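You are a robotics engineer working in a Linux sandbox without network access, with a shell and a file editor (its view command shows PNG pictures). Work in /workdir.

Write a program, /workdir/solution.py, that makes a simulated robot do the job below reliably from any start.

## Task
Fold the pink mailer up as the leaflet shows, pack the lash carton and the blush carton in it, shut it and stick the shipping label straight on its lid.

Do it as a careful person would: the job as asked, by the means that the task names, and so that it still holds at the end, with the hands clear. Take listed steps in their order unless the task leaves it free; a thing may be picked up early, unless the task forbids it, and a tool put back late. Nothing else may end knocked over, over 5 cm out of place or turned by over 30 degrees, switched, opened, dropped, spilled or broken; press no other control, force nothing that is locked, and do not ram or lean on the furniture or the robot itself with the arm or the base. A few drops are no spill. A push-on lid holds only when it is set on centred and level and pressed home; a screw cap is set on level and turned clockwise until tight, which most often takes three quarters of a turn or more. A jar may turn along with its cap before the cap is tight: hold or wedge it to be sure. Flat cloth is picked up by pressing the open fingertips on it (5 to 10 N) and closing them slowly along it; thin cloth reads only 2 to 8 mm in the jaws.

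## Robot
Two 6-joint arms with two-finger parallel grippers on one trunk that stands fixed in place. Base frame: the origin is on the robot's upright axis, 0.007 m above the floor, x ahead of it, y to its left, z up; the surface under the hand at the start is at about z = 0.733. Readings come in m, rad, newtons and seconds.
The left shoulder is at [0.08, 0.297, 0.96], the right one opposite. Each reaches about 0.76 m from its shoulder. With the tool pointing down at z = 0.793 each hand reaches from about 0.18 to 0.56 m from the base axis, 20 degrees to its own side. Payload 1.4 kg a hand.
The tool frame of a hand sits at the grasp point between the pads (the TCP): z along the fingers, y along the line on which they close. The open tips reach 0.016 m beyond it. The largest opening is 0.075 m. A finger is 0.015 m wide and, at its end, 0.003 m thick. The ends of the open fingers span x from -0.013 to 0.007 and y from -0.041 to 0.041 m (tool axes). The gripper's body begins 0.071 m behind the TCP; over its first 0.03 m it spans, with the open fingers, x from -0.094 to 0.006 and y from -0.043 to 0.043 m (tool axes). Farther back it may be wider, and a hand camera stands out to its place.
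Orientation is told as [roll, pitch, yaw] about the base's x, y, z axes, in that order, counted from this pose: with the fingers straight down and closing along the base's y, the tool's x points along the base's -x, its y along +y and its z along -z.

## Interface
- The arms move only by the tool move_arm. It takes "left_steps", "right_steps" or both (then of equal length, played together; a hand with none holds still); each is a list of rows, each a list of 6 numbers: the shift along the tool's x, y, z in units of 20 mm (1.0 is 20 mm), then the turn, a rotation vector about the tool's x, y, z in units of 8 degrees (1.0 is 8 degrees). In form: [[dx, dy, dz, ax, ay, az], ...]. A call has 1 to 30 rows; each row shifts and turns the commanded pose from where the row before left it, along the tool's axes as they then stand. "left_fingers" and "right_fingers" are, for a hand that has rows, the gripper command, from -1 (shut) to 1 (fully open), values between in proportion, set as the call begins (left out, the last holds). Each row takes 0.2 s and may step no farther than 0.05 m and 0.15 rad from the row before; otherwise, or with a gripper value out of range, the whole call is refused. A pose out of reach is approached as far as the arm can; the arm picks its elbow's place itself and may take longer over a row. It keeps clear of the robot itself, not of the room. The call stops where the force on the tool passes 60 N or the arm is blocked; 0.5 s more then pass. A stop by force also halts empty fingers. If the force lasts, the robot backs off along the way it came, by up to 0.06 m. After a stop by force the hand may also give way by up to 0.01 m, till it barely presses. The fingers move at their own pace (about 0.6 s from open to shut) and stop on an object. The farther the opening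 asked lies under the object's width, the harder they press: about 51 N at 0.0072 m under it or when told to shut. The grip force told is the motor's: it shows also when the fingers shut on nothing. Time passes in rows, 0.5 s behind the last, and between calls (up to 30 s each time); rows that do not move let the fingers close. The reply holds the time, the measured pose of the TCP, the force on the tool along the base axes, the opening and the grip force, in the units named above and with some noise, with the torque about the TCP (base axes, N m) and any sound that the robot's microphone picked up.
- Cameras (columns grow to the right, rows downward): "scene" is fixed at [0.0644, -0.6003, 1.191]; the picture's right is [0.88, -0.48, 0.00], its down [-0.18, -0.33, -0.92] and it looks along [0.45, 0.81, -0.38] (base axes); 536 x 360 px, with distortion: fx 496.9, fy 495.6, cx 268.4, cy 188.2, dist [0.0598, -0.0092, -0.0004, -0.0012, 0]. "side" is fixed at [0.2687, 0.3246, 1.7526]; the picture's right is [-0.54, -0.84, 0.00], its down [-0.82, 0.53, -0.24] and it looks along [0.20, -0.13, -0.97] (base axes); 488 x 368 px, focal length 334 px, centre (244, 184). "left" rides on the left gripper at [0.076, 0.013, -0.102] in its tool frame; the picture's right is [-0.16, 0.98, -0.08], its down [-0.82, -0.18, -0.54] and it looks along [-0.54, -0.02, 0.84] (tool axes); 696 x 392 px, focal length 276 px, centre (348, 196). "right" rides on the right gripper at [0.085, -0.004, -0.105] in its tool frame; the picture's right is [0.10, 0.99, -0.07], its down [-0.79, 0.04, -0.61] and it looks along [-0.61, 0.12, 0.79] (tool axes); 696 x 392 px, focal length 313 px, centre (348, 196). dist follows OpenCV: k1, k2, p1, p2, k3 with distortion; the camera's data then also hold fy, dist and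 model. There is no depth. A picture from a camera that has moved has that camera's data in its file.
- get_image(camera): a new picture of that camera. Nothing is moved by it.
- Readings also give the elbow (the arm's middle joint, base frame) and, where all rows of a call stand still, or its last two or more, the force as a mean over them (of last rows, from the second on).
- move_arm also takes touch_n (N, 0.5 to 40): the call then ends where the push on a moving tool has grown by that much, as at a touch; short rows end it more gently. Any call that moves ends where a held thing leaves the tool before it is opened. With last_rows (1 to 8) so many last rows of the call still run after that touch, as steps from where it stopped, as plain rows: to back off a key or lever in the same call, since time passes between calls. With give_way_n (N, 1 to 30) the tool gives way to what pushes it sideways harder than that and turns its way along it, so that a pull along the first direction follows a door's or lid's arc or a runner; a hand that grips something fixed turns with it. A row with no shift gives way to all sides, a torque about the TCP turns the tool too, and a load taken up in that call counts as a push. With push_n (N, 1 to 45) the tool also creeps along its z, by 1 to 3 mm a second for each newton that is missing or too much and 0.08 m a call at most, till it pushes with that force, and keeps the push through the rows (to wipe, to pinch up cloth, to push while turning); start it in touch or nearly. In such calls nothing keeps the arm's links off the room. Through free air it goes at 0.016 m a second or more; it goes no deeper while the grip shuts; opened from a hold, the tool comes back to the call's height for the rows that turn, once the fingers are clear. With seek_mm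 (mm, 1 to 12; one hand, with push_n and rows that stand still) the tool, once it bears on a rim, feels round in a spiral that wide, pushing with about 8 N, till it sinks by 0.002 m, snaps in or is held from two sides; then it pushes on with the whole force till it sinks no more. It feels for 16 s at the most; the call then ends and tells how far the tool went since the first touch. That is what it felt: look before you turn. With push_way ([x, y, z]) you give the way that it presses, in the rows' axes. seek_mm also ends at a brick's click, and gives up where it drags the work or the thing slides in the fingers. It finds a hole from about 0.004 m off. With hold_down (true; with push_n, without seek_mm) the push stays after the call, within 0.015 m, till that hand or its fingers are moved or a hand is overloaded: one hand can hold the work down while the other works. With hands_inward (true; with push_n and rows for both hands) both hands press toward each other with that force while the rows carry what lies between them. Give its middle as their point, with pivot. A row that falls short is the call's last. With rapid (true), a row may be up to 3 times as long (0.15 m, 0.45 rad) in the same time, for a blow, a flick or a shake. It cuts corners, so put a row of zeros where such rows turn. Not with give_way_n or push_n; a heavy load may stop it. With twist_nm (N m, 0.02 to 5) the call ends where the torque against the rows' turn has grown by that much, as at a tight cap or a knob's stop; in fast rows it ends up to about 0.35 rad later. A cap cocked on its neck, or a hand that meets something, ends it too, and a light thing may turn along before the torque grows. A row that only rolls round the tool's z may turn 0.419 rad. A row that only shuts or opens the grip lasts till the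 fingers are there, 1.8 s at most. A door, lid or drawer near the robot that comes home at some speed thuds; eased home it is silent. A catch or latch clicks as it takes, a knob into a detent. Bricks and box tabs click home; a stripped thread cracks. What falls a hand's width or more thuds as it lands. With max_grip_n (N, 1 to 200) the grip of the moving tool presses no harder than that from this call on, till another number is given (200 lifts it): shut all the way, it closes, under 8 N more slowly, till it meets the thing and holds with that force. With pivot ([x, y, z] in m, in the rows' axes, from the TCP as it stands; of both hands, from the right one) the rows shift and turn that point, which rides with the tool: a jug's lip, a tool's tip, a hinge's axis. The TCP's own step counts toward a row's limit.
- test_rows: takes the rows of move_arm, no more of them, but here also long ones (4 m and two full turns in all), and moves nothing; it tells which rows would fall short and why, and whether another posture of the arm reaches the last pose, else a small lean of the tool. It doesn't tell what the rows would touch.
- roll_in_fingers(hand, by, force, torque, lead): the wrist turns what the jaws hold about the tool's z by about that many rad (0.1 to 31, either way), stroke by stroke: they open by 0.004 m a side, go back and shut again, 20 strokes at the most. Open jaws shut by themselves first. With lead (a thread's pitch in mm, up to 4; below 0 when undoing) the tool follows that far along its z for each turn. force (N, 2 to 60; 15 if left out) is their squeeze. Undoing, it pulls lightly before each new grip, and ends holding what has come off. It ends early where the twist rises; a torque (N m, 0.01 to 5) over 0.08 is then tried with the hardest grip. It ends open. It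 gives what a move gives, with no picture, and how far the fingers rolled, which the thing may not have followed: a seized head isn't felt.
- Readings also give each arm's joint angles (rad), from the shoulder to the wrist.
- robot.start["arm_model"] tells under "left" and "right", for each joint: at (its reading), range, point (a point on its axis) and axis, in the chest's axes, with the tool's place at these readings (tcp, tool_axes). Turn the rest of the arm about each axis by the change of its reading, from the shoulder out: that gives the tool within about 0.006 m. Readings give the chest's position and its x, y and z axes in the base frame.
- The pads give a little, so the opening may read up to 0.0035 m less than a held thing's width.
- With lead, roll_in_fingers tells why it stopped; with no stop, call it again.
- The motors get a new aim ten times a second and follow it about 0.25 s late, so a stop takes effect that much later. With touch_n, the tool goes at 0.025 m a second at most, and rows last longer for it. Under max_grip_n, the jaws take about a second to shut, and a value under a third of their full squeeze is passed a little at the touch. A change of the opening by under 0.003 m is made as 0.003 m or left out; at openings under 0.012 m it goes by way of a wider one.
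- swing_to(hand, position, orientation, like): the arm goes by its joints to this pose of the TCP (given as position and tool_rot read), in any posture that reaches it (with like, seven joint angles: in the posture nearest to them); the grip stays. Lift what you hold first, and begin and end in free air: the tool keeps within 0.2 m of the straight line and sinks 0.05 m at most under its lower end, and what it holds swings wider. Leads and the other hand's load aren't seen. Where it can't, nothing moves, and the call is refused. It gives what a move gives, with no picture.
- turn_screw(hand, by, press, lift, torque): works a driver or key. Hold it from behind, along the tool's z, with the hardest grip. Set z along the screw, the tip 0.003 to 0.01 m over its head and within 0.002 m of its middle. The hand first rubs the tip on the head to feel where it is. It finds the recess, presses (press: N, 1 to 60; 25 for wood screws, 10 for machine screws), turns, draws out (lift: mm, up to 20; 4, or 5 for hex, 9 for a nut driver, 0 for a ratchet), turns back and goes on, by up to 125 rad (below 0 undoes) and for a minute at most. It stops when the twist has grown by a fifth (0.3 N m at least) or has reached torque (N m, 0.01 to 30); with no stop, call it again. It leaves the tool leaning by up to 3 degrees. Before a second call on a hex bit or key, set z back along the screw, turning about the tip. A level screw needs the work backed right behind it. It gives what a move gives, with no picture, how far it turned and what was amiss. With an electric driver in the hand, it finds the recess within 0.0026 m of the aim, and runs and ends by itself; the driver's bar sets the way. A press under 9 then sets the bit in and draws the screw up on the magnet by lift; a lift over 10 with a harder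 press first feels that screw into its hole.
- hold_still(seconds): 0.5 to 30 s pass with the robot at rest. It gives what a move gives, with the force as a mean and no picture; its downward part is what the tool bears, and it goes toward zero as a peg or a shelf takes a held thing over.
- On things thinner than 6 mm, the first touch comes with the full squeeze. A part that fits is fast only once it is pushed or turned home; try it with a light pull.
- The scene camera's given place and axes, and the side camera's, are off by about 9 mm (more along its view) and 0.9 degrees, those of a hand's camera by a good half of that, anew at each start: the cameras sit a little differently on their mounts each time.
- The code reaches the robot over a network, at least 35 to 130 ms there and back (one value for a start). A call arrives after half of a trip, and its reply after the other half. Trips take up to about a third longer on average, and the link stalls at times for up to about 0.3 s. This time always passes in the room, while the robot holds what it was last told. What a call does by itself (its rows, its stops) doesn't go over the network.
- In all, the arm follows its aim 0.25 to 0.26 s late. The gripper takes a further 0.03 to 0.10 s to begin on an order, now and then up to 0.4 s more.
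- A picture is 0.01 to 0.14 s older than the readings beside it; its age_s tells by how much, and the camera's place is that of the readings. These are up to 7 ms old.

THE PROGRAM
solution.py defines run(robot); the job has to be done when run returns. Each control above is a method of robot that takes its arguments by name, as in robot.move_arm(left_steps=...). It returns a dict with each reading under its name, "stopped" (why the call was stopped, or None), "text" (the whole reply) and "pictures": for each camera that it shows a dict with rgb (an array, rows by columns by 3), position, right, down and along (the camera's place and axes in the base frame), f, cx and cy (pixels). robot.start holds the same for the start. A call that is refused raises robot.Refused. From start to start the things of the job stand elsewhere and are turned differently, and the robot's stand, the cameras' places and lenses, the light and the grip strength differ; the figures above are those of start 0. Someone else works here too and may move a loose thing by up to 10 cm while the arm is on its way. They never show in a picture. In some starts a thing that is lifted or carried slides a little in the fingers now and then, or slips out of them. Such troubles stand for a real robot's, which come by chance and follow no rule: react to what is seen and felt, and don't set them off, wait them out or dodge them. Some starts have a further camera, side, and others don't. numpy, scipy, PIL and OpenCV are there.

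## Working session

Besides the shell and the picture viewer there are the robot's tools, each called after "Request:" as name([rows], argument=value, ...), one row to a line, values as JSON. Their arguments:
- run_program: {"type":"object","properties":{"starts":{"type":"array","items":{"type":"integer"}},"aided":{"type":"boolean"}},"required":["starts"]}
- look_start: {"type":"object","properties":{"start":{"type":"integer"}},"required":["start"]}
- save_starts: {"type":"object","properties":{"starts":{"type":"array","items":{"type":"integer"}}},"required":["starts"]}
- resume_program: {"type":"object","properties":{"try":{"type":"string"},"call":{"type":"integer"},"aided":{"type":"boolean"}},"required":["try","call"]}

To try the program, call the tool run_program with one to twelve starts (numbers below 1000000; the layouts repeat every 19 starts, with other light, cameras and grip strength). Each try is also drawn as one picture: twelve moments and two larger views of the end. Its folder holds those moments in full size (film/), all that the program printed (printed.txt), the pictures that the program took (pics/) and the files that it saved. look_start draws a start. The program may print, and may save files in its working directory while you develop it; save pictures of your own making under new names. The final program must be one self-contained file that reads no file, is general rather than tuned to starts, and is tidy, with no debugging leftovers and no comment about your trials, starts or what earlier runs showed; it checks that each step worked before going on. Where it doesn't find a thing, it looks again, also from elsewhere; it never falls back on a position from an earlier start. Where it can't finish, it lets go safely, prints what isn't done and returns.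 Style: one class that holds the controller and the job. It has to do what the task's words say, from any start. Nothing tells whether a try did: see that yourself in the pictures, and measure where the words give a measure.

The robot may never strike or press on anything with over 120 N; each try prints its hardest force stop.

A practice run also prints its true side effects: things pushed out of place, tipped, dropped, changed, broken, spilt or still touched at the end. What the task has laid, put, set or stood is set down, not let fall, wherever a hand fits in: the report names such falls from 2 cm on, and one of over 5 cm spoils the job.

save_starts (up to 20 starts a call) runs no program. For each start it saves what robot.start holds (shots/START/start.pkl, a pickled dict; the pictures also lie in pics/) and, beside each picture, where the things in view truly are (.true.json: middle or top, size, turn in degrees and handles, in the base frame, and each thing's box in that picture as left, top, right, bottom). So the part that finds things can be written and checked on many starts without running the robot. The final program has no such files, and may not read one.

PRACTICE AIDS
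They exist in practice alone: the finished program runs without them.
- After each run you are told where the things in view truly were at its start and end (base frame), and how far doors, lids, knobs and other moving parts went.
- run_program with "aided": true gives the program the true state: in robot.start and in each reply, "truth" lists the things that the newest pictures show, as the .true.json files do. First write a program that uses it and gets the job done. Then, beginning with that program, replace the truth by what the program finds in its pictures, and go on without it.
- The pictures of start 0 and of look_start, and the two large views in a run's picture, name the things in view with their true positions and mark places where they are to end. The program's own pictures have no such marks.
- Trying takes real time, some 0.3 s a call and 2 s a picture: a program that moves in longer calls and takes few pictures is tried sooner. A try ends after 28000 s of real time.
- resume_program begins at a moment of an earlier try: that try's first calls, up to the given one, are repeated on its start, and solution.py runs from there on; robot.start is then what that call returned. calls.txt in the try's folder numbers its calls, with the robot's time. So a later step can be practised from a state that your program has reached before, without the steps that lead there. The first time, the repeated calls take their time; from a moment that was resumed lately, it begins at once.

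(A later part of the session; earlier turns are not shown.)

```bash
cd /workdir && cat > t72.py <<'E'
from lib import *
import sys,glob
out=[]
for run in sorted(glob.glob('runs/09[569]_*')+glob.glob('runs/100_*')):
    L=pickle.load(open(run+'/log.pkl','rb')); prev=None
    for name,k,r,st in L:
        if name!='move_arm': continue
        d=pickle.loads(st); j=MailerJob.__new__(MailerJob); j.reading=r
        for h in SIDE:
            if h+'_steps' not in k or prev is None: continue
            aim=d['aim'][h]; m=re.search(r'row (\d+) \((\w+)',r['stopped'] or ''); B=m and 'blocked' in r['stopped'] and m[2]==h
            if m and not B: continue
            if B:
                aim=prev[0]['aim'][h]; j.reading=prev[1]
                for row in k[h+'_steps'][:int(m[1])]: aim=aim@nudge(np.array(row)*([20]*3+[8*DEG]*3))
            g=invert(j.read_tool(h))@aim; dq=(arm_joints(h,aim)[0]-j.read_joints(h))/DEG; j.reading=r
            out.append((np.abs(dq).max(),bool(B),f"{run[5:]} {r['n']} {h[0]} gap {np.linalg.norm(g[:3,3]):.0f} rot {np.linalg.norm(to_rotvec(g[:3,:3]))/DEG:.0f} dq {dq.round()} rows {len(k[h+'_steps'])} steps {[round(20*np.linalg.norm(x[:3])) for x in k[h+'_steps'][:4]]}"))
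        prev=d,r
for o in [o for o in out if o[1]]+sorted([o for o in out if not o[1]])[::-1][:9]: print(*o[1:])
E
python3 t72.py | tr -s ' '
```

```text
True 096_start201 109 l gap 185 rot 42 dq [-1. 9. 8. 18. 19. 4.] rows 3 steps [20, 19, 19]
True 100_start303 127 l gap 190 rot 47 dq [-0. 10. 5. 26. 14. 6.] rows 2 steps [24, 23]
True 100_start308 145 l gap 192 rot 48 dq [-1. 9. 7. 21. 26. 6.] rows 1 steps [34]
False 100_start304 342 l gap 76 rot 57 dq [-11. -5. 7. 1. -9. -46.] rows 30 steps [8, 8, 7, 7]
False 096_start200 104 l gap 146 rot 37 dq [-0. 7. 5. 14. 24. 3.] rows 3 steps [20, 19, 19]
False 095_start200 110 l gap 158 rot 36 dq [-0. 7. 6. 13. 24. 2.] rows 3 steps [28, 27, 27]
False 100_start304 116 l gap 124 rot 32 dq [-1. 6. 4. 9. 23. 4.] rows 2 steps [18, 17]
False 100_start314 104 l gap 146 rot 37 dq [-0. 7. 5. 15. 21. 4.] rows 2 steps [20, 19]
False 100_start311 114 l gap 148 rot 37 dq [-1. 6. 5. 16. 21. 4.] rows 2 steps [20, 19]
False 099_start306 115 l gap 148 rot 37 dq [-1. 7. 5. 16. 21. 4.] rows 2 steps [20, 19]
False 100_start312 113 l gap 167 rot 41 dq [-0. 7. 6. 21. 17. 5.] rows 2 steps [23, 22]
False 095_start201 115 l gap 169 rot 39 dq [-0. 8. 7. 17. 21. 2.] rows 3 steps [29, 29, 29]
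```

```bash
cd /workdir && wc -l src/*.py && cat src/h_job.py && cat dev/e30.py
```

```text
   419 src/a_head.py
   162 src/b_core.py
   142 src/c_calib.py
   188 src/c_see.py
   118 src/c_track.py
    98 src/d_plan.py
   305 src/e_fold.py
    69 src/f_lid.py
   123 src/f_pack.py
    54 src/g_label.py
   158 src/h_job.py
     4 src/z_run.py
  1840 total

    # ---------------------------------------------------------------- the job, stage by stage

    def survey(self):
        self.look_round(self.calibrate())
        self.find_label()
        self.plan_places(); dprint({k: v[:2, 3].round().tolist() for k, v in self.places.items()}, self.corner[:2, 3])

    def lay_out(self):
        self.clear_room()
        self.locate(SIDE)
        self.bring_blank()

    def raise_walls(self):
        angles = self.angles
        if max(angles["front"], angles["back"]) < 12:
            self.bring_blank()
            self.bend_back_wall(self.places["walls"])
            self.locate(["left"], {"back": 22, "left back ear": 22})
            require(angles["back"] >= 12, "the back wall stayed flat")
        if angles["front"] < 20:
            self.raise_front_wall()
        else:
            self.take_front_wall("right", partial(self.on_front_wall, "right", max(40, angles["front"])))
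        self.crease_front_wall()
        self.raise_back_wall()
        self.leave_front_wall("right")
        self.locate(SIDE, {"front": 61, "back": 90, "lid": -32, "left back ear": -41, "right back ear": -41, "left front ear": 16})
        require(angles["front"] > 40 and angles["back"] > 70, "a wall sprang back too far")

    def build_side(self, hand):
        angles, outer, inner = self.angles, hand + " outer", hand + " inner"
        self.hold_front_wall(OTHER[hand], self.places[hand], 90 if self.rolled else O('ha', 86))
        self.locate([hand])
        if min(angles[outer], angles[inner]) < 70:
            for wall in ("back", "front") * 3:
                if angles[f"{hand} {wall} ear"] < 50:
                    self.fold_ear(hand, wall)
                    self.locate([hand], {f"{hand} {wall} ear": 85})
            require(min(angles[hand + " back ear"], angles[hand + " front ear"]) >= 50, "an ear sprang back too far")
            self.move(**{OTHER[hand]: [self.holding(OTHER[hand], 90, HOLD)]})
            angles["front"] = 90
            if angles[outer] < 28:
                if not self.rolled:
                    self.right_back_wall(hand)
                self.lift_side(hand)
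                self.locate([hand], {outer: 44})
                require(angles[outer] >= 28, "the outer wall stayed down")
            self.roll_side(hand)
            self.lock_side(hand)
            self.locate([hand], {outer: 90, inner: 86})
            require(min(angles[outer], angles[inner]) >= 70, "the inner wall did not lock")
        self.press_ridge(hand)
        self.leave_front_wall(OTHER[hand])
        self.locate(SIDE, {outer: 90, inner: 90})
        require(min(angles[outer], angles[inner]) >= 75, "the side came open again")
        loose = set(self.loose_creases()) | {hand + " top"}
        self.rolled.add(hand)
        angles.update(dict.fromkeys(loose - set(self.loose_creases()), 90))

    def pack(self):
        self.move(right=[self.near("right", (-260, -80, 150), slant(20, 25), slant(90, -120))])
        shifts = dict.fromkeys(CARTONS, 0)
        for _ in range(12):
            juts = self.look_into_tray()
            name = next((name for name in CARTONS if juts.get(name, np.inf) > 5 + 1.5 * shifts[name]), None)
            if name is None:
                return self.locate(SIDE)
            if name in juts:
                self.shift_carton(name)
                shifts[name] += 1
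            else:
                self.bring_carton(name)
        raise RuntimeError("a carton is not in its place in the tray")

    def bend_flaps(self, hand):
        """Folds the lid's wing on a hand's side; the right hand then creases the tuck flap too."""
        angles, wing = self.angles, hand + " wing"
        self.hold_front_wall(OTHER[hand], self.places["lid"] if hand == "left" else None)
        self.locate([hand])
        if angles[wing] < 70:
            if angles["lid"] < -12:
                self.raise_lid(hand)
                self.locate([hand], {"lid": 4})
            self.fold_wing(hand)
            self.locate([hand], {wing: 93})
            require(angles[wing] >= 70, "the wing sprang back too far")
        if hand == "right":
            self.fold_tuck(hand)
        self.leave_front_wall(OTHER[hand])
        self.locate(SIDE, {"lid": 0, "tuck": 44} if hand == "right" else ())
        require(hand == "left" or angles["tuck"] > 25, "the tuck flap sprang back too far")

    def shut(self):
        require(self.angles["lid"] < 25, "the lid stands half open")
        self.shut_lid("right")
        self.angles["tuck"] = 90
        self.locate(SIDE, {"lid": 90})
        require(self.angles["lid"] > 84, "the lid is not home")

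    def stick_label(self):
        if not self.label_on_lid():
            self.lay_label(*self.take_label())
            require(self.label_on_lid(), "the label does not lie straight on the lid")

    def label_on_lid(self):
        views = self.look_from(left=self.on_top(25, 0, 70))
        label = self.trace_label(views, self.box @ pose((0, 0, LID_TOP)), hidden=-99); cartons(self); dprint('on lid', label is not None and ((invert(self.box) @ label)[:2, 3], wrap(yaw_of(label) - yaw_of(self.box)) / DEG))
        self.move(speed=220, left=[self.stand_by("left")])
        return label is not None and abs(wrap(yaw_of(label) - yaw_of(self.box))) < 8 * DEG

    def back_off(self):
        """Puts back what a hand carries, lets go of the mailer and takes both hands clear."""
        for hand in sorted(SIDE, key=lambda name: -self.load[name][0, 2]):
            with suppress(RuntimeError):
                if hand in self.way_back:
                    self.move(speed=100, **{hand: self.rise(hand, 90) + self.way_back.pop(hand)})
            with suppress(RuntimeError):
                here = self.tip(hand)
                self.move(fingers={hand: min(75, self.opening(hand) + 30)}, **{hand: [(here, SLACK)] * 3})
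                self.move(**{hand: [(here @ pose((0, 0, -45)), SLACK)]})
            with suppress(RuntimeError):
                self.move(**{hand: self.rise(hand)})
            with suppress(RuntimeError):
                self.move(**{hand: [self.stand_by(hand)]})

    def stages(self):
        return {"finding the things": self.survey,
                "laying the blank out": self.lay_out,
                "raising the front and back walls": self.raise_walls,
                "folding the right side": partial(self.build_side, "right"),
                "folding the left side": partial(self.build_side, "left"),
                "packing the cartons": self.pack,
                "folding the left wing": partial(self.bend_flaps, "left"),
                "folding the right wing and the tuck flap": partial(self.bend_flaps, "right"),
                "shutting the lid": self.shut,
                "sticking the label on": self.stick_label}

    def attempt(self, name, stage):
        """Does a stage; after a trouble it backs off, sees how things stand and tries again. Tells whether it worked."""
        for tries in range(4):
            try:
                if tries and self.places:
                    self.locate(SIDE, self.angles)
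                stage()
                return True
            except (RuntimeError, self.robot.Refused) as trouble:
                print(f"Trouble while {name}: {trouble}."); troubled(self)
                self.back_off()
        return False

    def work(self):
        stages = self.stages()
        for index, (name, stage) in enumerate(stages.items()):
            if not self.attempt(name, stage):
                print("Not done: " + ", ".join(list(stages)[index:]) + ".")
                return
        print("The mailer is folded, packed, shut and labelled.")
CORNER={1:(257,559,4),2:(385,634,-12),3:(213,540,9),6:(375,487,-11),8:(197,513,14),12:(463,549,-15),17:(404,635,-11),18:(397,494,-10)}
def fake(j):
    rng=np.random.default_rng(int(j.robot.opt.get('seed',0))); nz=O('noise',0)
    def fc(self,n):
        F=true_pose(self,n+' carton'); F[2,3]=self.table; self.look_from(left=self.pointing('left',F[:3,3],95)); self.cartons[n]=F,np.array(self.robot.T[n+' carton']['size'][:2])*1e3; return self.cartons[n]
    def mc(self,view,n,about):
        F=true_pose(self,n+' carton'); F[2,3]=about[2,3]; return F,self.cartons[n][1]
    def fm(self,views,names,widely=False):
        self.look('scene'); self.box=gauge(self)@true_box(self.robot.T)@level_pose(*rng.normal(0,1.7*nz,2),0,rng.normal(0,1.3*nz)*DEG); self.box[2,3]=self.table; A=true_angles(self.robot.T)
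        if max(abs(A[k]-self.angles[k]) for k in self.loose_creases() if k not in names or k=='tuck')>40: names=self.loose_creases()
        self.angles.update({k:A[k]+rng.normal(0,3*nz) for k in names})
        for h in SIDE:
            if h+' inner' in names: self.angles[h+' top']=self.angles[h+' inner']=(A[h+' top']+A[h+' inner'])/2
        return 0.
    M=MailerJob; M.find_carton=fc; M.measure_carton=mc; M.fit_mailer=fm; M.evidence=lambda s,v:v; M.find_label=lambda s:s.look_from(right=s.pointing('right',s.label[:3,3],80))
    j.colours={}
    if j.corner is None:
        j.label=true_pose(j,'shipping label'); j.middle=np.clip(j.box[1,3],-100,100); x,y,a=CORNER.get(int(j.robot.opt.get('n',9)),(200,680,0)); j.corner=level_pose(x,y,j.table,a*DEG)
        for n in CARTONS: F=true_pose(j,n+' carton'); F[2,3]=j.table; j.cartons[n]=F,np.array(j.robot.T[n+' carton']['size'][:2])*1e3
        j.plan_places()
TAGS='cal placed walls rside lside packed wing1 tuck shut label'.split()
def experiment(j,tag):
    if j.robot.rep: fake(j); tag=tag or 'cal'
    todo=list(zip(TAGS,j.stages().items()))[:9 if j.robot.rep else 10]
    for t,(name,f) in todo[TAGS.index(tag)+1 if tag else 0:][:int(j.robot.opt.get('k',K))]:
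        if not j.attempt(name,f): return dprint('FAILED',t)
        if 'pink mailer' in j.robot.T: gauge(j)
        keep(j,t)
    dprint('DONE',t)
LOWB=[]
```

```bash
cd /workdir && cat src/e_fold.py
```

```text
    # ---------------------------------------------------------------- path points on the mailer

    def near(self, hand, place, along, camera=(0, -1, 0), push=(0, 0, 0), pad=(0, 0, 0), on=BASE, at=None):
        """A path point in the mailer's frame, given for the left hand and mirrored for the right.

        pad leads from place to the middle of the jaws; on is a panel's frame that carries it all along.
        """
        mirror = np.diag([SIDE[hand], 1, 1])
        flip = mirror @ on[:3, :3]
        rot = aimed(flip @ along, flip @ camera)
        shift = rot[:, 1] * np.sign(rot[:, 1] @ flip @ pad) * np.linalg.norm(pad)
        return spot(self.box, mirror @ carry(on, place) + shift, rot, mirror @ push, None if at is None else mirror @ at)

    def panel(self, name, **angles):
        """A panel's frame in the mailer's, with some creases at other angles; wing stands for the left wing."""
        return folded({**self.angles, **angles, "left wing": angles.get("wing", 0)})[name]

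    def place_of(self, hand):
        """Where a hand's fingertips are in the mailer's frame, mirrored for the right hand."""
        return carry(invert(self.box), self.tip(hand)[:3, 3]) * [SIDE[hand], 1, 1]

    def lag(self, hand):
        """How far a hand's fingertips are from their goal, along the base's axes."""
        return (self.tip(hand) - self.goal[hand][0])[:3, 3]

    def shifted(self, hand, by):
        """The path point, without a push, that lies by so much (mailer's axes, mirrored) from the hand's goal."""
        return pose(self.box[:3, :3] @ (np.array([SIDE[hand], 1, 1]) * by)) @ self.goal[hand][0], SLACK

    def rise(self, hand, height=110):
        """Path points that take the load off a hand and raise it clear of the walls."""
        return [self.shifted(hand, (0, 0, 0)), self.shifted(hand, (0, -10, max(0, height - self.place_of(hand)[2])))]

    def on_floor(self, z, press=0):
        return self.near("right", (0, 26, z), slant(32, 2), slant(90, -192), (0, 0, -press))

    def hold_floor(self):
        """Presses the mailer's floor on the table with the right hand's shut fingers."""
        self.move(fingers={"right": 0}, speed=200, right=[self.on_floor(z) for z in (60, 10, 4)] + [self.on_floor(4, 25)]); status(self, "hold", "right")

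    def let_go(self, hand, back, width=30):
        """Takes the load off a hand, opens it to width and draws it back."""
        if self.load[hand].any():
            self.move(**{hand: [self.shifted(hand, (0, 0, 0))]})
        self.move(fingers={hand: width}, **{hand: [self.shifted(hand, by) for by in ((0, 0, 0), (0, 0, 0), back)]})

    def grip(self, hand, force=200):
        """Shuts the jaws where they are; gives the width of what they hold."""
        self.move(fingers={hand: 0}, squeeze=force, **{hand: [self.goal[hand]] * (2 if force > 50 else 4)})
        return self.opening(hand)

    def grip_card(self, hand, name):
        require(1 < self.grip(hand) < 12, f"the {hand} hand missed the {name}")

    # ---------------------------------------------------------------- folding the tray

    def by_edge(self, hand, crease, y, pitch=0.0):
        """Gives a function for path points on arcs about the crease of a side panel that lies flat."""
        def arc(radius, angle, lean, inward=0, lift=0, pad=0, z=0):
            c, s = np.cos(angle * DEG), np.sin(angle * DEG)
            return self.near(hand, (crease - radius * c, y, z + radius * s), slant(lean, 0) + [0, pitch, 0], pad=(pad, 0, 0),
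                             push=(inward * c + lift * s, 0, lift * c - inward * s))
        return arc

    def prise(self, hand, arc, length, top=46):
        """Bends a flat side panel up by its cut edge, so that it stays ajar."""
        self.move(fingers={hand: 0}, speed=200, **{hand: [arc(length + 8, 0, 3, z=z) for z in (60, 8)]})
        path = [arc(length + 8, 0, 3, 0, -4)] * 2 + [arc(length + 4, 0, 3, 3, -4), arc(length, 0, 3, 6, -4), arc(length, 0, 3, 5.5, -1)]
        path += [arc(length, a, 3 - 0.4 * a, 5.5, 1.6 * min(1, a / 13)) for a in np.array([0, 0.1, 0.25, 0.5, 0.75, 1]) * top]
        self.move(speed=100, **{hand: path})
        status(self, "V", hand)
        self.move(fingers={hand: 0}, **{hand: [arc(length + 2, top - 6, -10), arc(length + 20, top - 16, 5)]})

    def pinch(self, hand, arc, length, depth=26):
        """Gets a finger under a panel that is ajar and pinches it."""
        self.move(fingers={hand: 30}, **{hand: [arc(length + 20, 16, 35, pad=15), arc(length + 12, 0, 48, pad=15, z=10)]})
        status(self, "before", hand)
        self.move(speed=60, **{hand: [arc(length - 10, 0, 48, 1, 0, 15, z=9)]})
        status(self, "in", hand)
        self.move(speed=80, **{hand: [arc(length - 14, 28, 48, 2, 1, 15), arc(length - depth, 42, 48, 1, 1, 15)]})
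        status(self, "under", hand)
        self.move(fingers={hand: 0}, squeeze=200, speed=40, **{hand: [arc(length - depth, 42, 48)]})
        status(self, "grip", hand)
        return self.opening(hand) > 1

    def on_front_wall(self, hand, angle, push=(0, 0, 0), back=0, lift=0, x=-45, lean=30, draw=1 / 3, at=None):
        """The path point at which a hand has the front wall between its jaws."""
        along = slant(90, 90 - lean)
        return self.near(hand, (x, -82.5, CARD / 2) - back * along, along, (-1, 0, 0), push,
                         on=pose((0, -lift * draw, lift)) @ folded({"front": angle})["front"], at=at)

    def on_wing(self, wall, lid=0, push=(0, 0, 0), depth=0, lift=0, tilt=0, dip=30, rake=11, gap=0, at=None):
        """The path point at which the left hand has the lid's wing between its jaws, the floor tilted about its front edge."""
        frame = pose((0, -56.5 - lift / 3, lift), turn(0, tilt * DEG)) @ pose((0, 56.5, 0))
        frame = frame @ folded({"back": wall - tilt, "lid": lid})["lid"]
        along = turn(1, rake * DEG) @ slant(90, -dip)
        return self.near("left", (-96, 184, CARD / 2) + depth * along, along, (0, -1, 0), push, (0, 0, gap / 2), frame, at)

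    def take_ear(self, wall, pitch):
        """Pinches a wall's left ear; gives a function for path points that swing the wall."""
        way = PANELS[wall][1][1]
        for _ in range(4):
            self.prise("left", self.by_edge("left", -95, 82 * way), 52)
            if self.pinch("left", self.by_edge("left", -95, 90 * way, pitch), 52):
                break
            self.let_go("left", (-40, 0, 50))
            self.locate(["left"], {f"left {wall} ear": 0})
        else:
            raise RuntimeError(f"the {wall} wall's ear could not be pinched")
        grasp = invert(self.box) @ self.tip("left")

        def point(angle, push=(0, 0, 0), back=0):
            tip = folded({wall: angle})[wall] @ grasp @ pose((0, 0, -back))
            return spot(self.box, tip[:3, 3], tip[:3, :3], push)
        return point

    def bend_back_wall(self, target):
        """Bends the back wall up a little by its left ear, and draws the blank by that ear to a pose."""
        self.hold_floor()
        ear = self.take_ear("back", -0.2)
        self.move(left=[ear(15, (0, -0.5, 2)), ear(35, (0, -1, 1.5)), ear(58, (0, -1, 1)), ear(58, (0, 0, -3))]); status(self, 58, "left"); snap(self, "l")
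        self.move(left=[ear(30, (0, 0, -1))])
        self.move(speed=200, right=[self.on_floor(4), self.on_floor(60)]); status(self, "free", "left")
        self.box = target
        self.move(speed=120, left=[ear(30)], right=[self.on_floor(60)])
        trim = self.trim["left"]
        self.settle("left", within=3); status(self, "drawn", "left")
        self.hold_floor()
        self.trim["left"] = trim
        self.move(fingers={"left": 26}, left=[ear(30, back=back) for back in (0, 0, 0, 50)]); status(self, "off", "left")

    def raise_front_wall(self):
        """Pulls the front wall up by its left ear and takes it over with the right hand."""
        if not self.load["right"].any():
            self.hold_floor()
        ear = self.take_ear("front", 0.45)
        self.move(left=[ear(15, (0, 0.5, 2)), ear(32, (0, 1, 1.5)), ear(52, (0, 1, 1)), ear(52, (0, 0, -3))]); status(self, 50, "left")
        self.move(fingers={"right": 34}, speed=200, right=self.rise("right", 80) + [self.on_front_wall("right", 56, back=66)]); status(self, "over", "left")
        self.move(speed=100, right=[self.on_front_wall("right", 50, back=55), self.on_front_wall("right", 50)]); snap(self, "f")
        self.grip_card("right", "front wall"); status(self, "pinch", "right")
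        self.move(fingers={"left": 26}, left=[ear(50, back=back) for back in (0, 0, 0, 50)]); status(self, "off", "left")

    def take_front_wall(self, hand, point):
        """Pinches the front wall once it stands up; point gives the hand's path points for how far back it is."""
        self.move(fingers={hand: 42}, speed=200, **{hand: [self.aside(hand), point(back=66)]})
        self.move(**{hand: [point()]})
        self.grip_card(hand, "front wall"); status(self, "grip", hand)

    def crease_front_wall(self):
        """Bends the front wall well beyond upright with the right hand, so that it stays up."""
        wall = lambda angle, press=0: self.on_front_wall("right", angle, (0, 0, -press), at=(-30, -15, 0))
        self.move(right=[wall(70, 6)] + [wall(130, 6)] * 4, left=[self.shifted("left", (-30, 0, 20))]); status(self, "bent", "right"); snap(self, "r t")
        self.move(right=[wall(90, 2), wall(64)])

    def raise_back_wall(self):
        """Swings the blank up by a wing of its lid, pinches that wing and creases the back wall between both hands."""
        wall = lambda *a, **k: self.on_front_wall("right", *a, **k)
        low = lambda x, y, z: self.near("left", (x, y, z), slant(53, 5), pad=(0, 0, 36))
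        swing = [(46, 5, 8, 36, -4, 27, 24, 0), (50, 10, 22, 55, 10, 22, 6, 0), (54, 15, 37, 74, 22, 15, 6, 15), (56, 15, 48, 90, 30, 11, 6, 15)]
        self.box = self.box @ pose((0, -30, 0))
        way = [low(-190, 170, 70), low(-175, 185, 14), low(-96, 190, 14)]
        if self.angles["back"] > 38:
            way, swing = [self.on_wing(self.angles["back"], self.angles["lid"], depth=depth, dip=10, rake=22) for depth in (-70, 0)], swing[2:]
        self.move(fingers={"left": 72}, speed=200, right=[wall(46)], left=[self.shifted("left", (-20, 0, 40))] + way[:-1]); status(self, "by", "left")
        self.move(speed=100, left=way[-1:]); status(self, "in", "left")
        for front, lift, tilt, angle, dip, rake, gap, away in swing:
            self.box, pull = self.box @ pose((0, away, 0)), 1.3 * slant(180 + angle, 90)
            self.move(fingers={"left": gap + 3}, left=[self.on_wing(angle, 0, pull, 0, lift, tilt, dip, rake, gap)],
                      right=[wall(front, 0.3 * pull, lift=lift)]); status(self, "swung", "left", "right")
        self.grip_card("left", "lid's wing"); status(self, "lid", "left", "right")
        depth = self.place_of("left")[0] + 96 + self.place_of("right")[0] + 45

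        def bend(*steps):
            paths = {"left": [], "right": []}
            for front, lift, tilt, angle, lid, pull, press in steps:
                push = np.array([0, -pull, -press])
                at = (-25, 20, 70 + lift + 1.5 * tilt) if lift else carry(folded({"back": angle})["back"], (-70, 112, 0))
                paths["left"].append(self.on_wing(angle, lid, push, depth, lift, tilt, at=at))
                paths["right"].append(wall(front, -push, lift=lift, at=at) if lift else wall(front, (0, pull, -3), at=(-70, -56.5, 0)))
            self.move(**paths); status(self, f"bend {steps[-1][3:]}", "left", "right"); snap(self, "l")

        bend((62, 25, 30, 96, 0, 4.5, 2.5), (66, 38, 10, 104, 0, 5.5, 3.5), (60, 48, -14, 126, -4, 10, 6))
        bend((60, 12, 0, 140, -14, 11, 7))
        bend((60, 0, 0, 142, -22, 8, 13), (62, 0, 0, 142, -42, 4, 18))
        for press in (26, 32):
            bend((62, 0, 0, 148, -50, 3, press))
            self.note(self.robot.hold_still(seconds=9)); status(self, "held", "left", "right")
            if self.lag("left")[2] < -8:
                break
        bend((62, 0, 0, 135, -45, 0, 7), (62, 0, 0, 100, -26, 0.5, 0))
        self.move(fingers={"left": 40}, left=[self.on_wing(94, -24, depth=depth - out) for out in (0, 0, 60)]); status(self, "off", "left")

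    def holding(self, hand, angle, press=0, lift=0, back=0):
        """The path point at which a hand holds the mailer by its front wall."""
        x, lean, short = (-32, 44, 24) if hand in self.rolled else (-40, 40, 6)
        tip, push = self.on_front_wall(hand, angle, (0, 0, -press), back + short, lift, x, lean, 0, (-25, -48, 0))
        return self.held @ invert(self.box) @ tip, push

    def hold_front_wall(self, hand, target=None, upright=90):
        """Pinches the front wall, takes the mailer to a pose and presses it on the table with that wall upright."""
        angle, self.held = self.angles["front"], self.box
        self.take_front_wall(hand, partial(self.holding, hand, angle))
        if target is not None:
            up, self.box, self.held = self.holding(hand, angle - 5, lift=8), target, target
            self.move(**{hand: [up] + [self.holding(hand, angle - 5, lift=8)] * 2})
        self.move(speed=80, **{hand: [self.holding(hand, angle, 2), self.holding(hand, upright, HOLD)]}); status(self, "hold", hand)
        require(self.opening(hand) > 1, "the front wall slipped out of the jaws")
        self.angles["front"] = upright

    def leave_front_wall(self, hand):
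        self.let_go(hand, (-30, 0, 55), 34)
        self.move(speed=200, **{hand: [self.aside(hand)]})

    def fold_ear(self, hand, wall):
        way, name = 1 if wall == "back" else -1, f"left {wall} ear"
        keys = ((self.angles[wall], 46, -10, -72), (88, 49, 50, -42), (88, 48, 84, -97), (85, 51, 87, -87)) if way > 0 else (
            (self.angles[wall], 45, 50, -150), (86, 45, 35, -140), (84, 40, 18, -128), (80, 34, 5, -120))

        def point(angle, pull=0, gap=4, up=0, radius=39):
            tilt, lean, heading, camera = (np.interp(angle, (0, 55, 95, 140), values) for values in zip(*keys))
            frame = folded({wall: tilt, name: angle})[name]
            return self.near(hand, carry(frame, (-95 - radius, way * (76 + 7 * way), -gap)) + [0, 0, up], slant(lean, heading), slant(90, camera), frame[:3, :3] @ [pull / 4, 0, pull])
        start = min(40, self.angles[f"{hand} {wall} ear"])
        self.move(fingers={hand: 0}, speed=200, **{hand: [point(0, 0, 5, 60, 90), point(min(0, start), 0, 19 + 5 * way, 6, 72), point(start, 0, 19 + 5 * way, 4)]}); status(self, "at", hand)
        self.move(speed=100, **{hand: [point(a, 0.6 + a / 50) for a in (15, 35, 55, 75, 95)]}); status(self, 90, hand)
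        self.move(speed=100, **{hand: [point(120, 2.8)] + [point(150, 3.2)] * 3}); status(self, 140, hand); snap(self, "t")
        self.move(**{hand: [point(125, 1), point(100, up=8), point(75, up=14), point(60, gap=14, up=16)]}); status(self, "off", hand)
        self.move(**{hand: [self.shifted(hand, (-70, 0, 30))]})

    def on_strip(self, hand, outer, ridge, radius, lean, pull=0, gap=0, z=-3, pitch=0.55):
        frame = folded({"left outer": outer, "left top": ridge / 2, "left inner": ridge / 2})["left inner"]
        return self.near(hand, carry(frame, (-168 - radius, -12, z)), slant(lean, 0) + [0, pitch, 0], push=frame[:3, :3] @ [0, 0, pull], pad=(-gap / 2, 0, 0))

    def right_back_wall(self, hand):
        """Pulls the back wall upright by the ear that is folded in."""
        ear = carry(folded({"left back ear": self.angles[hand + " back ear"]})["left back ear"], (-128, 88, CARD / 2))

        def point(wall, back=0, *push):
            return self.near(hand, ear - back * along, along, (0, 0, 1), *push, on=self.panel("back", back=wall))

        along, wall = unit((0.1, -1, -0.6)), self.angles["back"]
        self.move(fingers={hand: 34}, speed=200, **{hand: [point(wall, back) for back in (60, 45, 0)]}); status(self, "astride", hand)
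        self.grip(hand, 10)
        self.move(**{hand: [point(100, 0, (0, -0.7, -2))] * 3}); status(self, "pulled", hand)
        self.move(fingers={hand: 34}, **{hand: [point(96, back) for back in (0, 0, 60)]})

    def lift_side(self, hand):
        """Takes a side's strip between the jaws while the other hand lifts the mailer, and bends it up at its foot."""
        def point(outer, ridge, lift=0, pull=0, gap=0, back=0):
            frame, along = folded({"left outer": outer, "left top": ridge / 2, "left inner": ridge / 2})["left inner"], unit((1, 0.6, 0))
            return self.near(hand, (-205, -12, CARD / 2) - back * along, along, push=frame[:3, :3] @ [-pull, 0, lift], pad=(0, 0, gap / 2), on=frame)
        low = lambda x, z: self.near(hand, (x, -12, z), slant(50, 0) + [0, 0.6, 0], pad=(0, 0, 33))
        other = OTHER[hand]
        lifted = partial(self.holding, other, 90 if self.rolled else 44, 0)
        self.move(fingers={hand: 66}, speed=200, **{hand: [low(-255, 80), low(-250, 10)]}); status(self, "by", hand)
        self.move(**{other: [lifted(42)]})
        self.move(**{other: [lifted(42 - np.clip(self.lag(other)[2], -12, 0))]}); status(self, "lifted", other); snap(self, "F")
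        self.move(speed=100, **{hand: [low(-200, 10)]}); status(self, "at", hand)
        self.move(speed=80, **{other: [lifted(0), self.holding(other, 90, HOLD)]})
        self.move(fingers={hand: 0}, squeeze=200, **{hand: [point(10, 28, 1, 1, 50), point(16, 24, 2, 1, 20), point(22, 18, 3, 1)]}); status(self, "pinch", hand, other)
        self.move(**{hand: [point(a, r, 3.5, 1.5) for a, r in ((36, 10), (55, 5), (75, 3), (92, 3), (92, 3), (92, 3))]}); status(self, "up", hand, other); snap(self, "f")
        self.move(**{hand: [point(70, 0, 1), point(50, 0)]})
        self.move(fingers={hand: 30}, **{hand: [point(50, 0, back=back) for back in (0, 0, 45)]}); status(self, "off", hand, other)

    def roll_side(self, hand):
        """Stands a side's outer wall up and bends the strip over the ears, so that it ends between the open jaws."""
        point = partial(self.on_strip, hand)
        outer, ridge = self.angles[f"{hand} outer"], self.angles[f"{hand} top"] + self.angles[f"{hand} inner"]
        if ridge > 75:
            ridge, lean = max(100, ridge), lambda angle: 15 + 0.6 * (90 - angle)
            self.move(fingers={hand: 62}, **{hand: [point(outer, ridge, 38, lean(outer), 0, 62, z) for z in (-60, -20, -3)]}); status(self, "astride", hand)
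            self.move(fingers={hand: 48}, speed=60, **{hand: [point(a, ridge, 38, lean(a), 1, 42) for a in np.linspace(outer, 92, 6)]}); status(self, "up", hand)
            return
        self.move(fingers={hand: 0}, **{hand: [point(outer, ridge, 85, 40, z=-22), point(outer, ridge, 33, 46, z=-18)]}); status(self, "under", hand)
        self.move(**{hand: [point(a, ridge + 4, 33, 46 - (a - 55) * 0.75, (a - 45) / 25) for a in (62, 76, 90)]}); status(self, "up", hand); snap(self, "f")
        self.move(fingers={hand: 64}, **{hand: [point(90, ridge + 12, 37, 18, 1.8, g) for g in (10, 37, 64)]}); status(self, "open", hand)
        self.move(**{hand: [point(90, max(a, ridge + 12), 42, 18, 4, 64) for a in (30, 55)]}); status(self, 55, hand)
        self.move(fingers={hand: 58}, **{hand: [point(90, a, 38, 8, 4, 58) for a in (80, 105)]}); status(self, 105, hand); snap(self, "f")

    def lock_side(self, hand):
        """Squeezes a side's inner wall against the outer one, rocking to lift its tabs over the floor, and presses them in."""
        def astride(z, gap, press, y=2, pitch=0.7, lean=0):
            return self.near(hand, (-100 + gap / 2, y, z), (lean, pitch, -1), push=(0, 0, -press), at=(-95, -25, 63) if press > 10 else None)

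        self.heard = []
        for gap, z, press in ((48, 39, 5), (38, 26, 5), (29, 17, 1)):
            self.move(fingers={hand: gap}, squeeze=200, **{hand: [astride(z, gap, press, 12 - gap / 2, 0.8 - gap / 200)]}); status(self, gap, hand)
        rocking = [astride(18, 24 - 14 * share, -1, -2, 0.66, 0.13 * np.sin(np.pi * share)) for share in np.linspace(-0.2, 1.1, 14).clip(0, 1)]
        for squeeze in (24, 36, 200, 200):
            if self.opening(hand) > 13:
                self.move(fingers={hand: 0}, squeeze=squeeze, **{hand: rocking}); status(self, f"soft {squeeze}", hand)
        if 6 < self.opening(hand) < 13:
            for width, press in ((0, 14), (12.5, 16), (12.5, 22)):
                if not any("click" in sound for sound in self.heard):
                    self.move(fingers={hand: width}, squeeze=7, **{hand: [astride(12, 10, press)] * 3}); status(self, f"pressed {press}", hand)
        self.move(**{hand: [astride(14, 10, 0)]})
        self.let_go(hand, (0, -20, 90), 40)

    def press_ridge(self, hand):
        """Presses the tabs of a rolled side home."""
        point = lambda z, press=0: self.near(hand, (-89, -8, z), (0.08, 0.45, -1), (-1, 0, 0), (0, 0, -press))
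        self.move(fingers={hand: 0}, speed=200, **{hand: [self.aside(hand), point(90), point(74)]})
        for press in (6, 15, 25):
            self.move(**{hand: [point(66, press)] * 2}); status(self, press, hand)
        self.move(speed=200, **{hand: [point(68), point(100), self.aside(hand)]}); status(self, "off")
```

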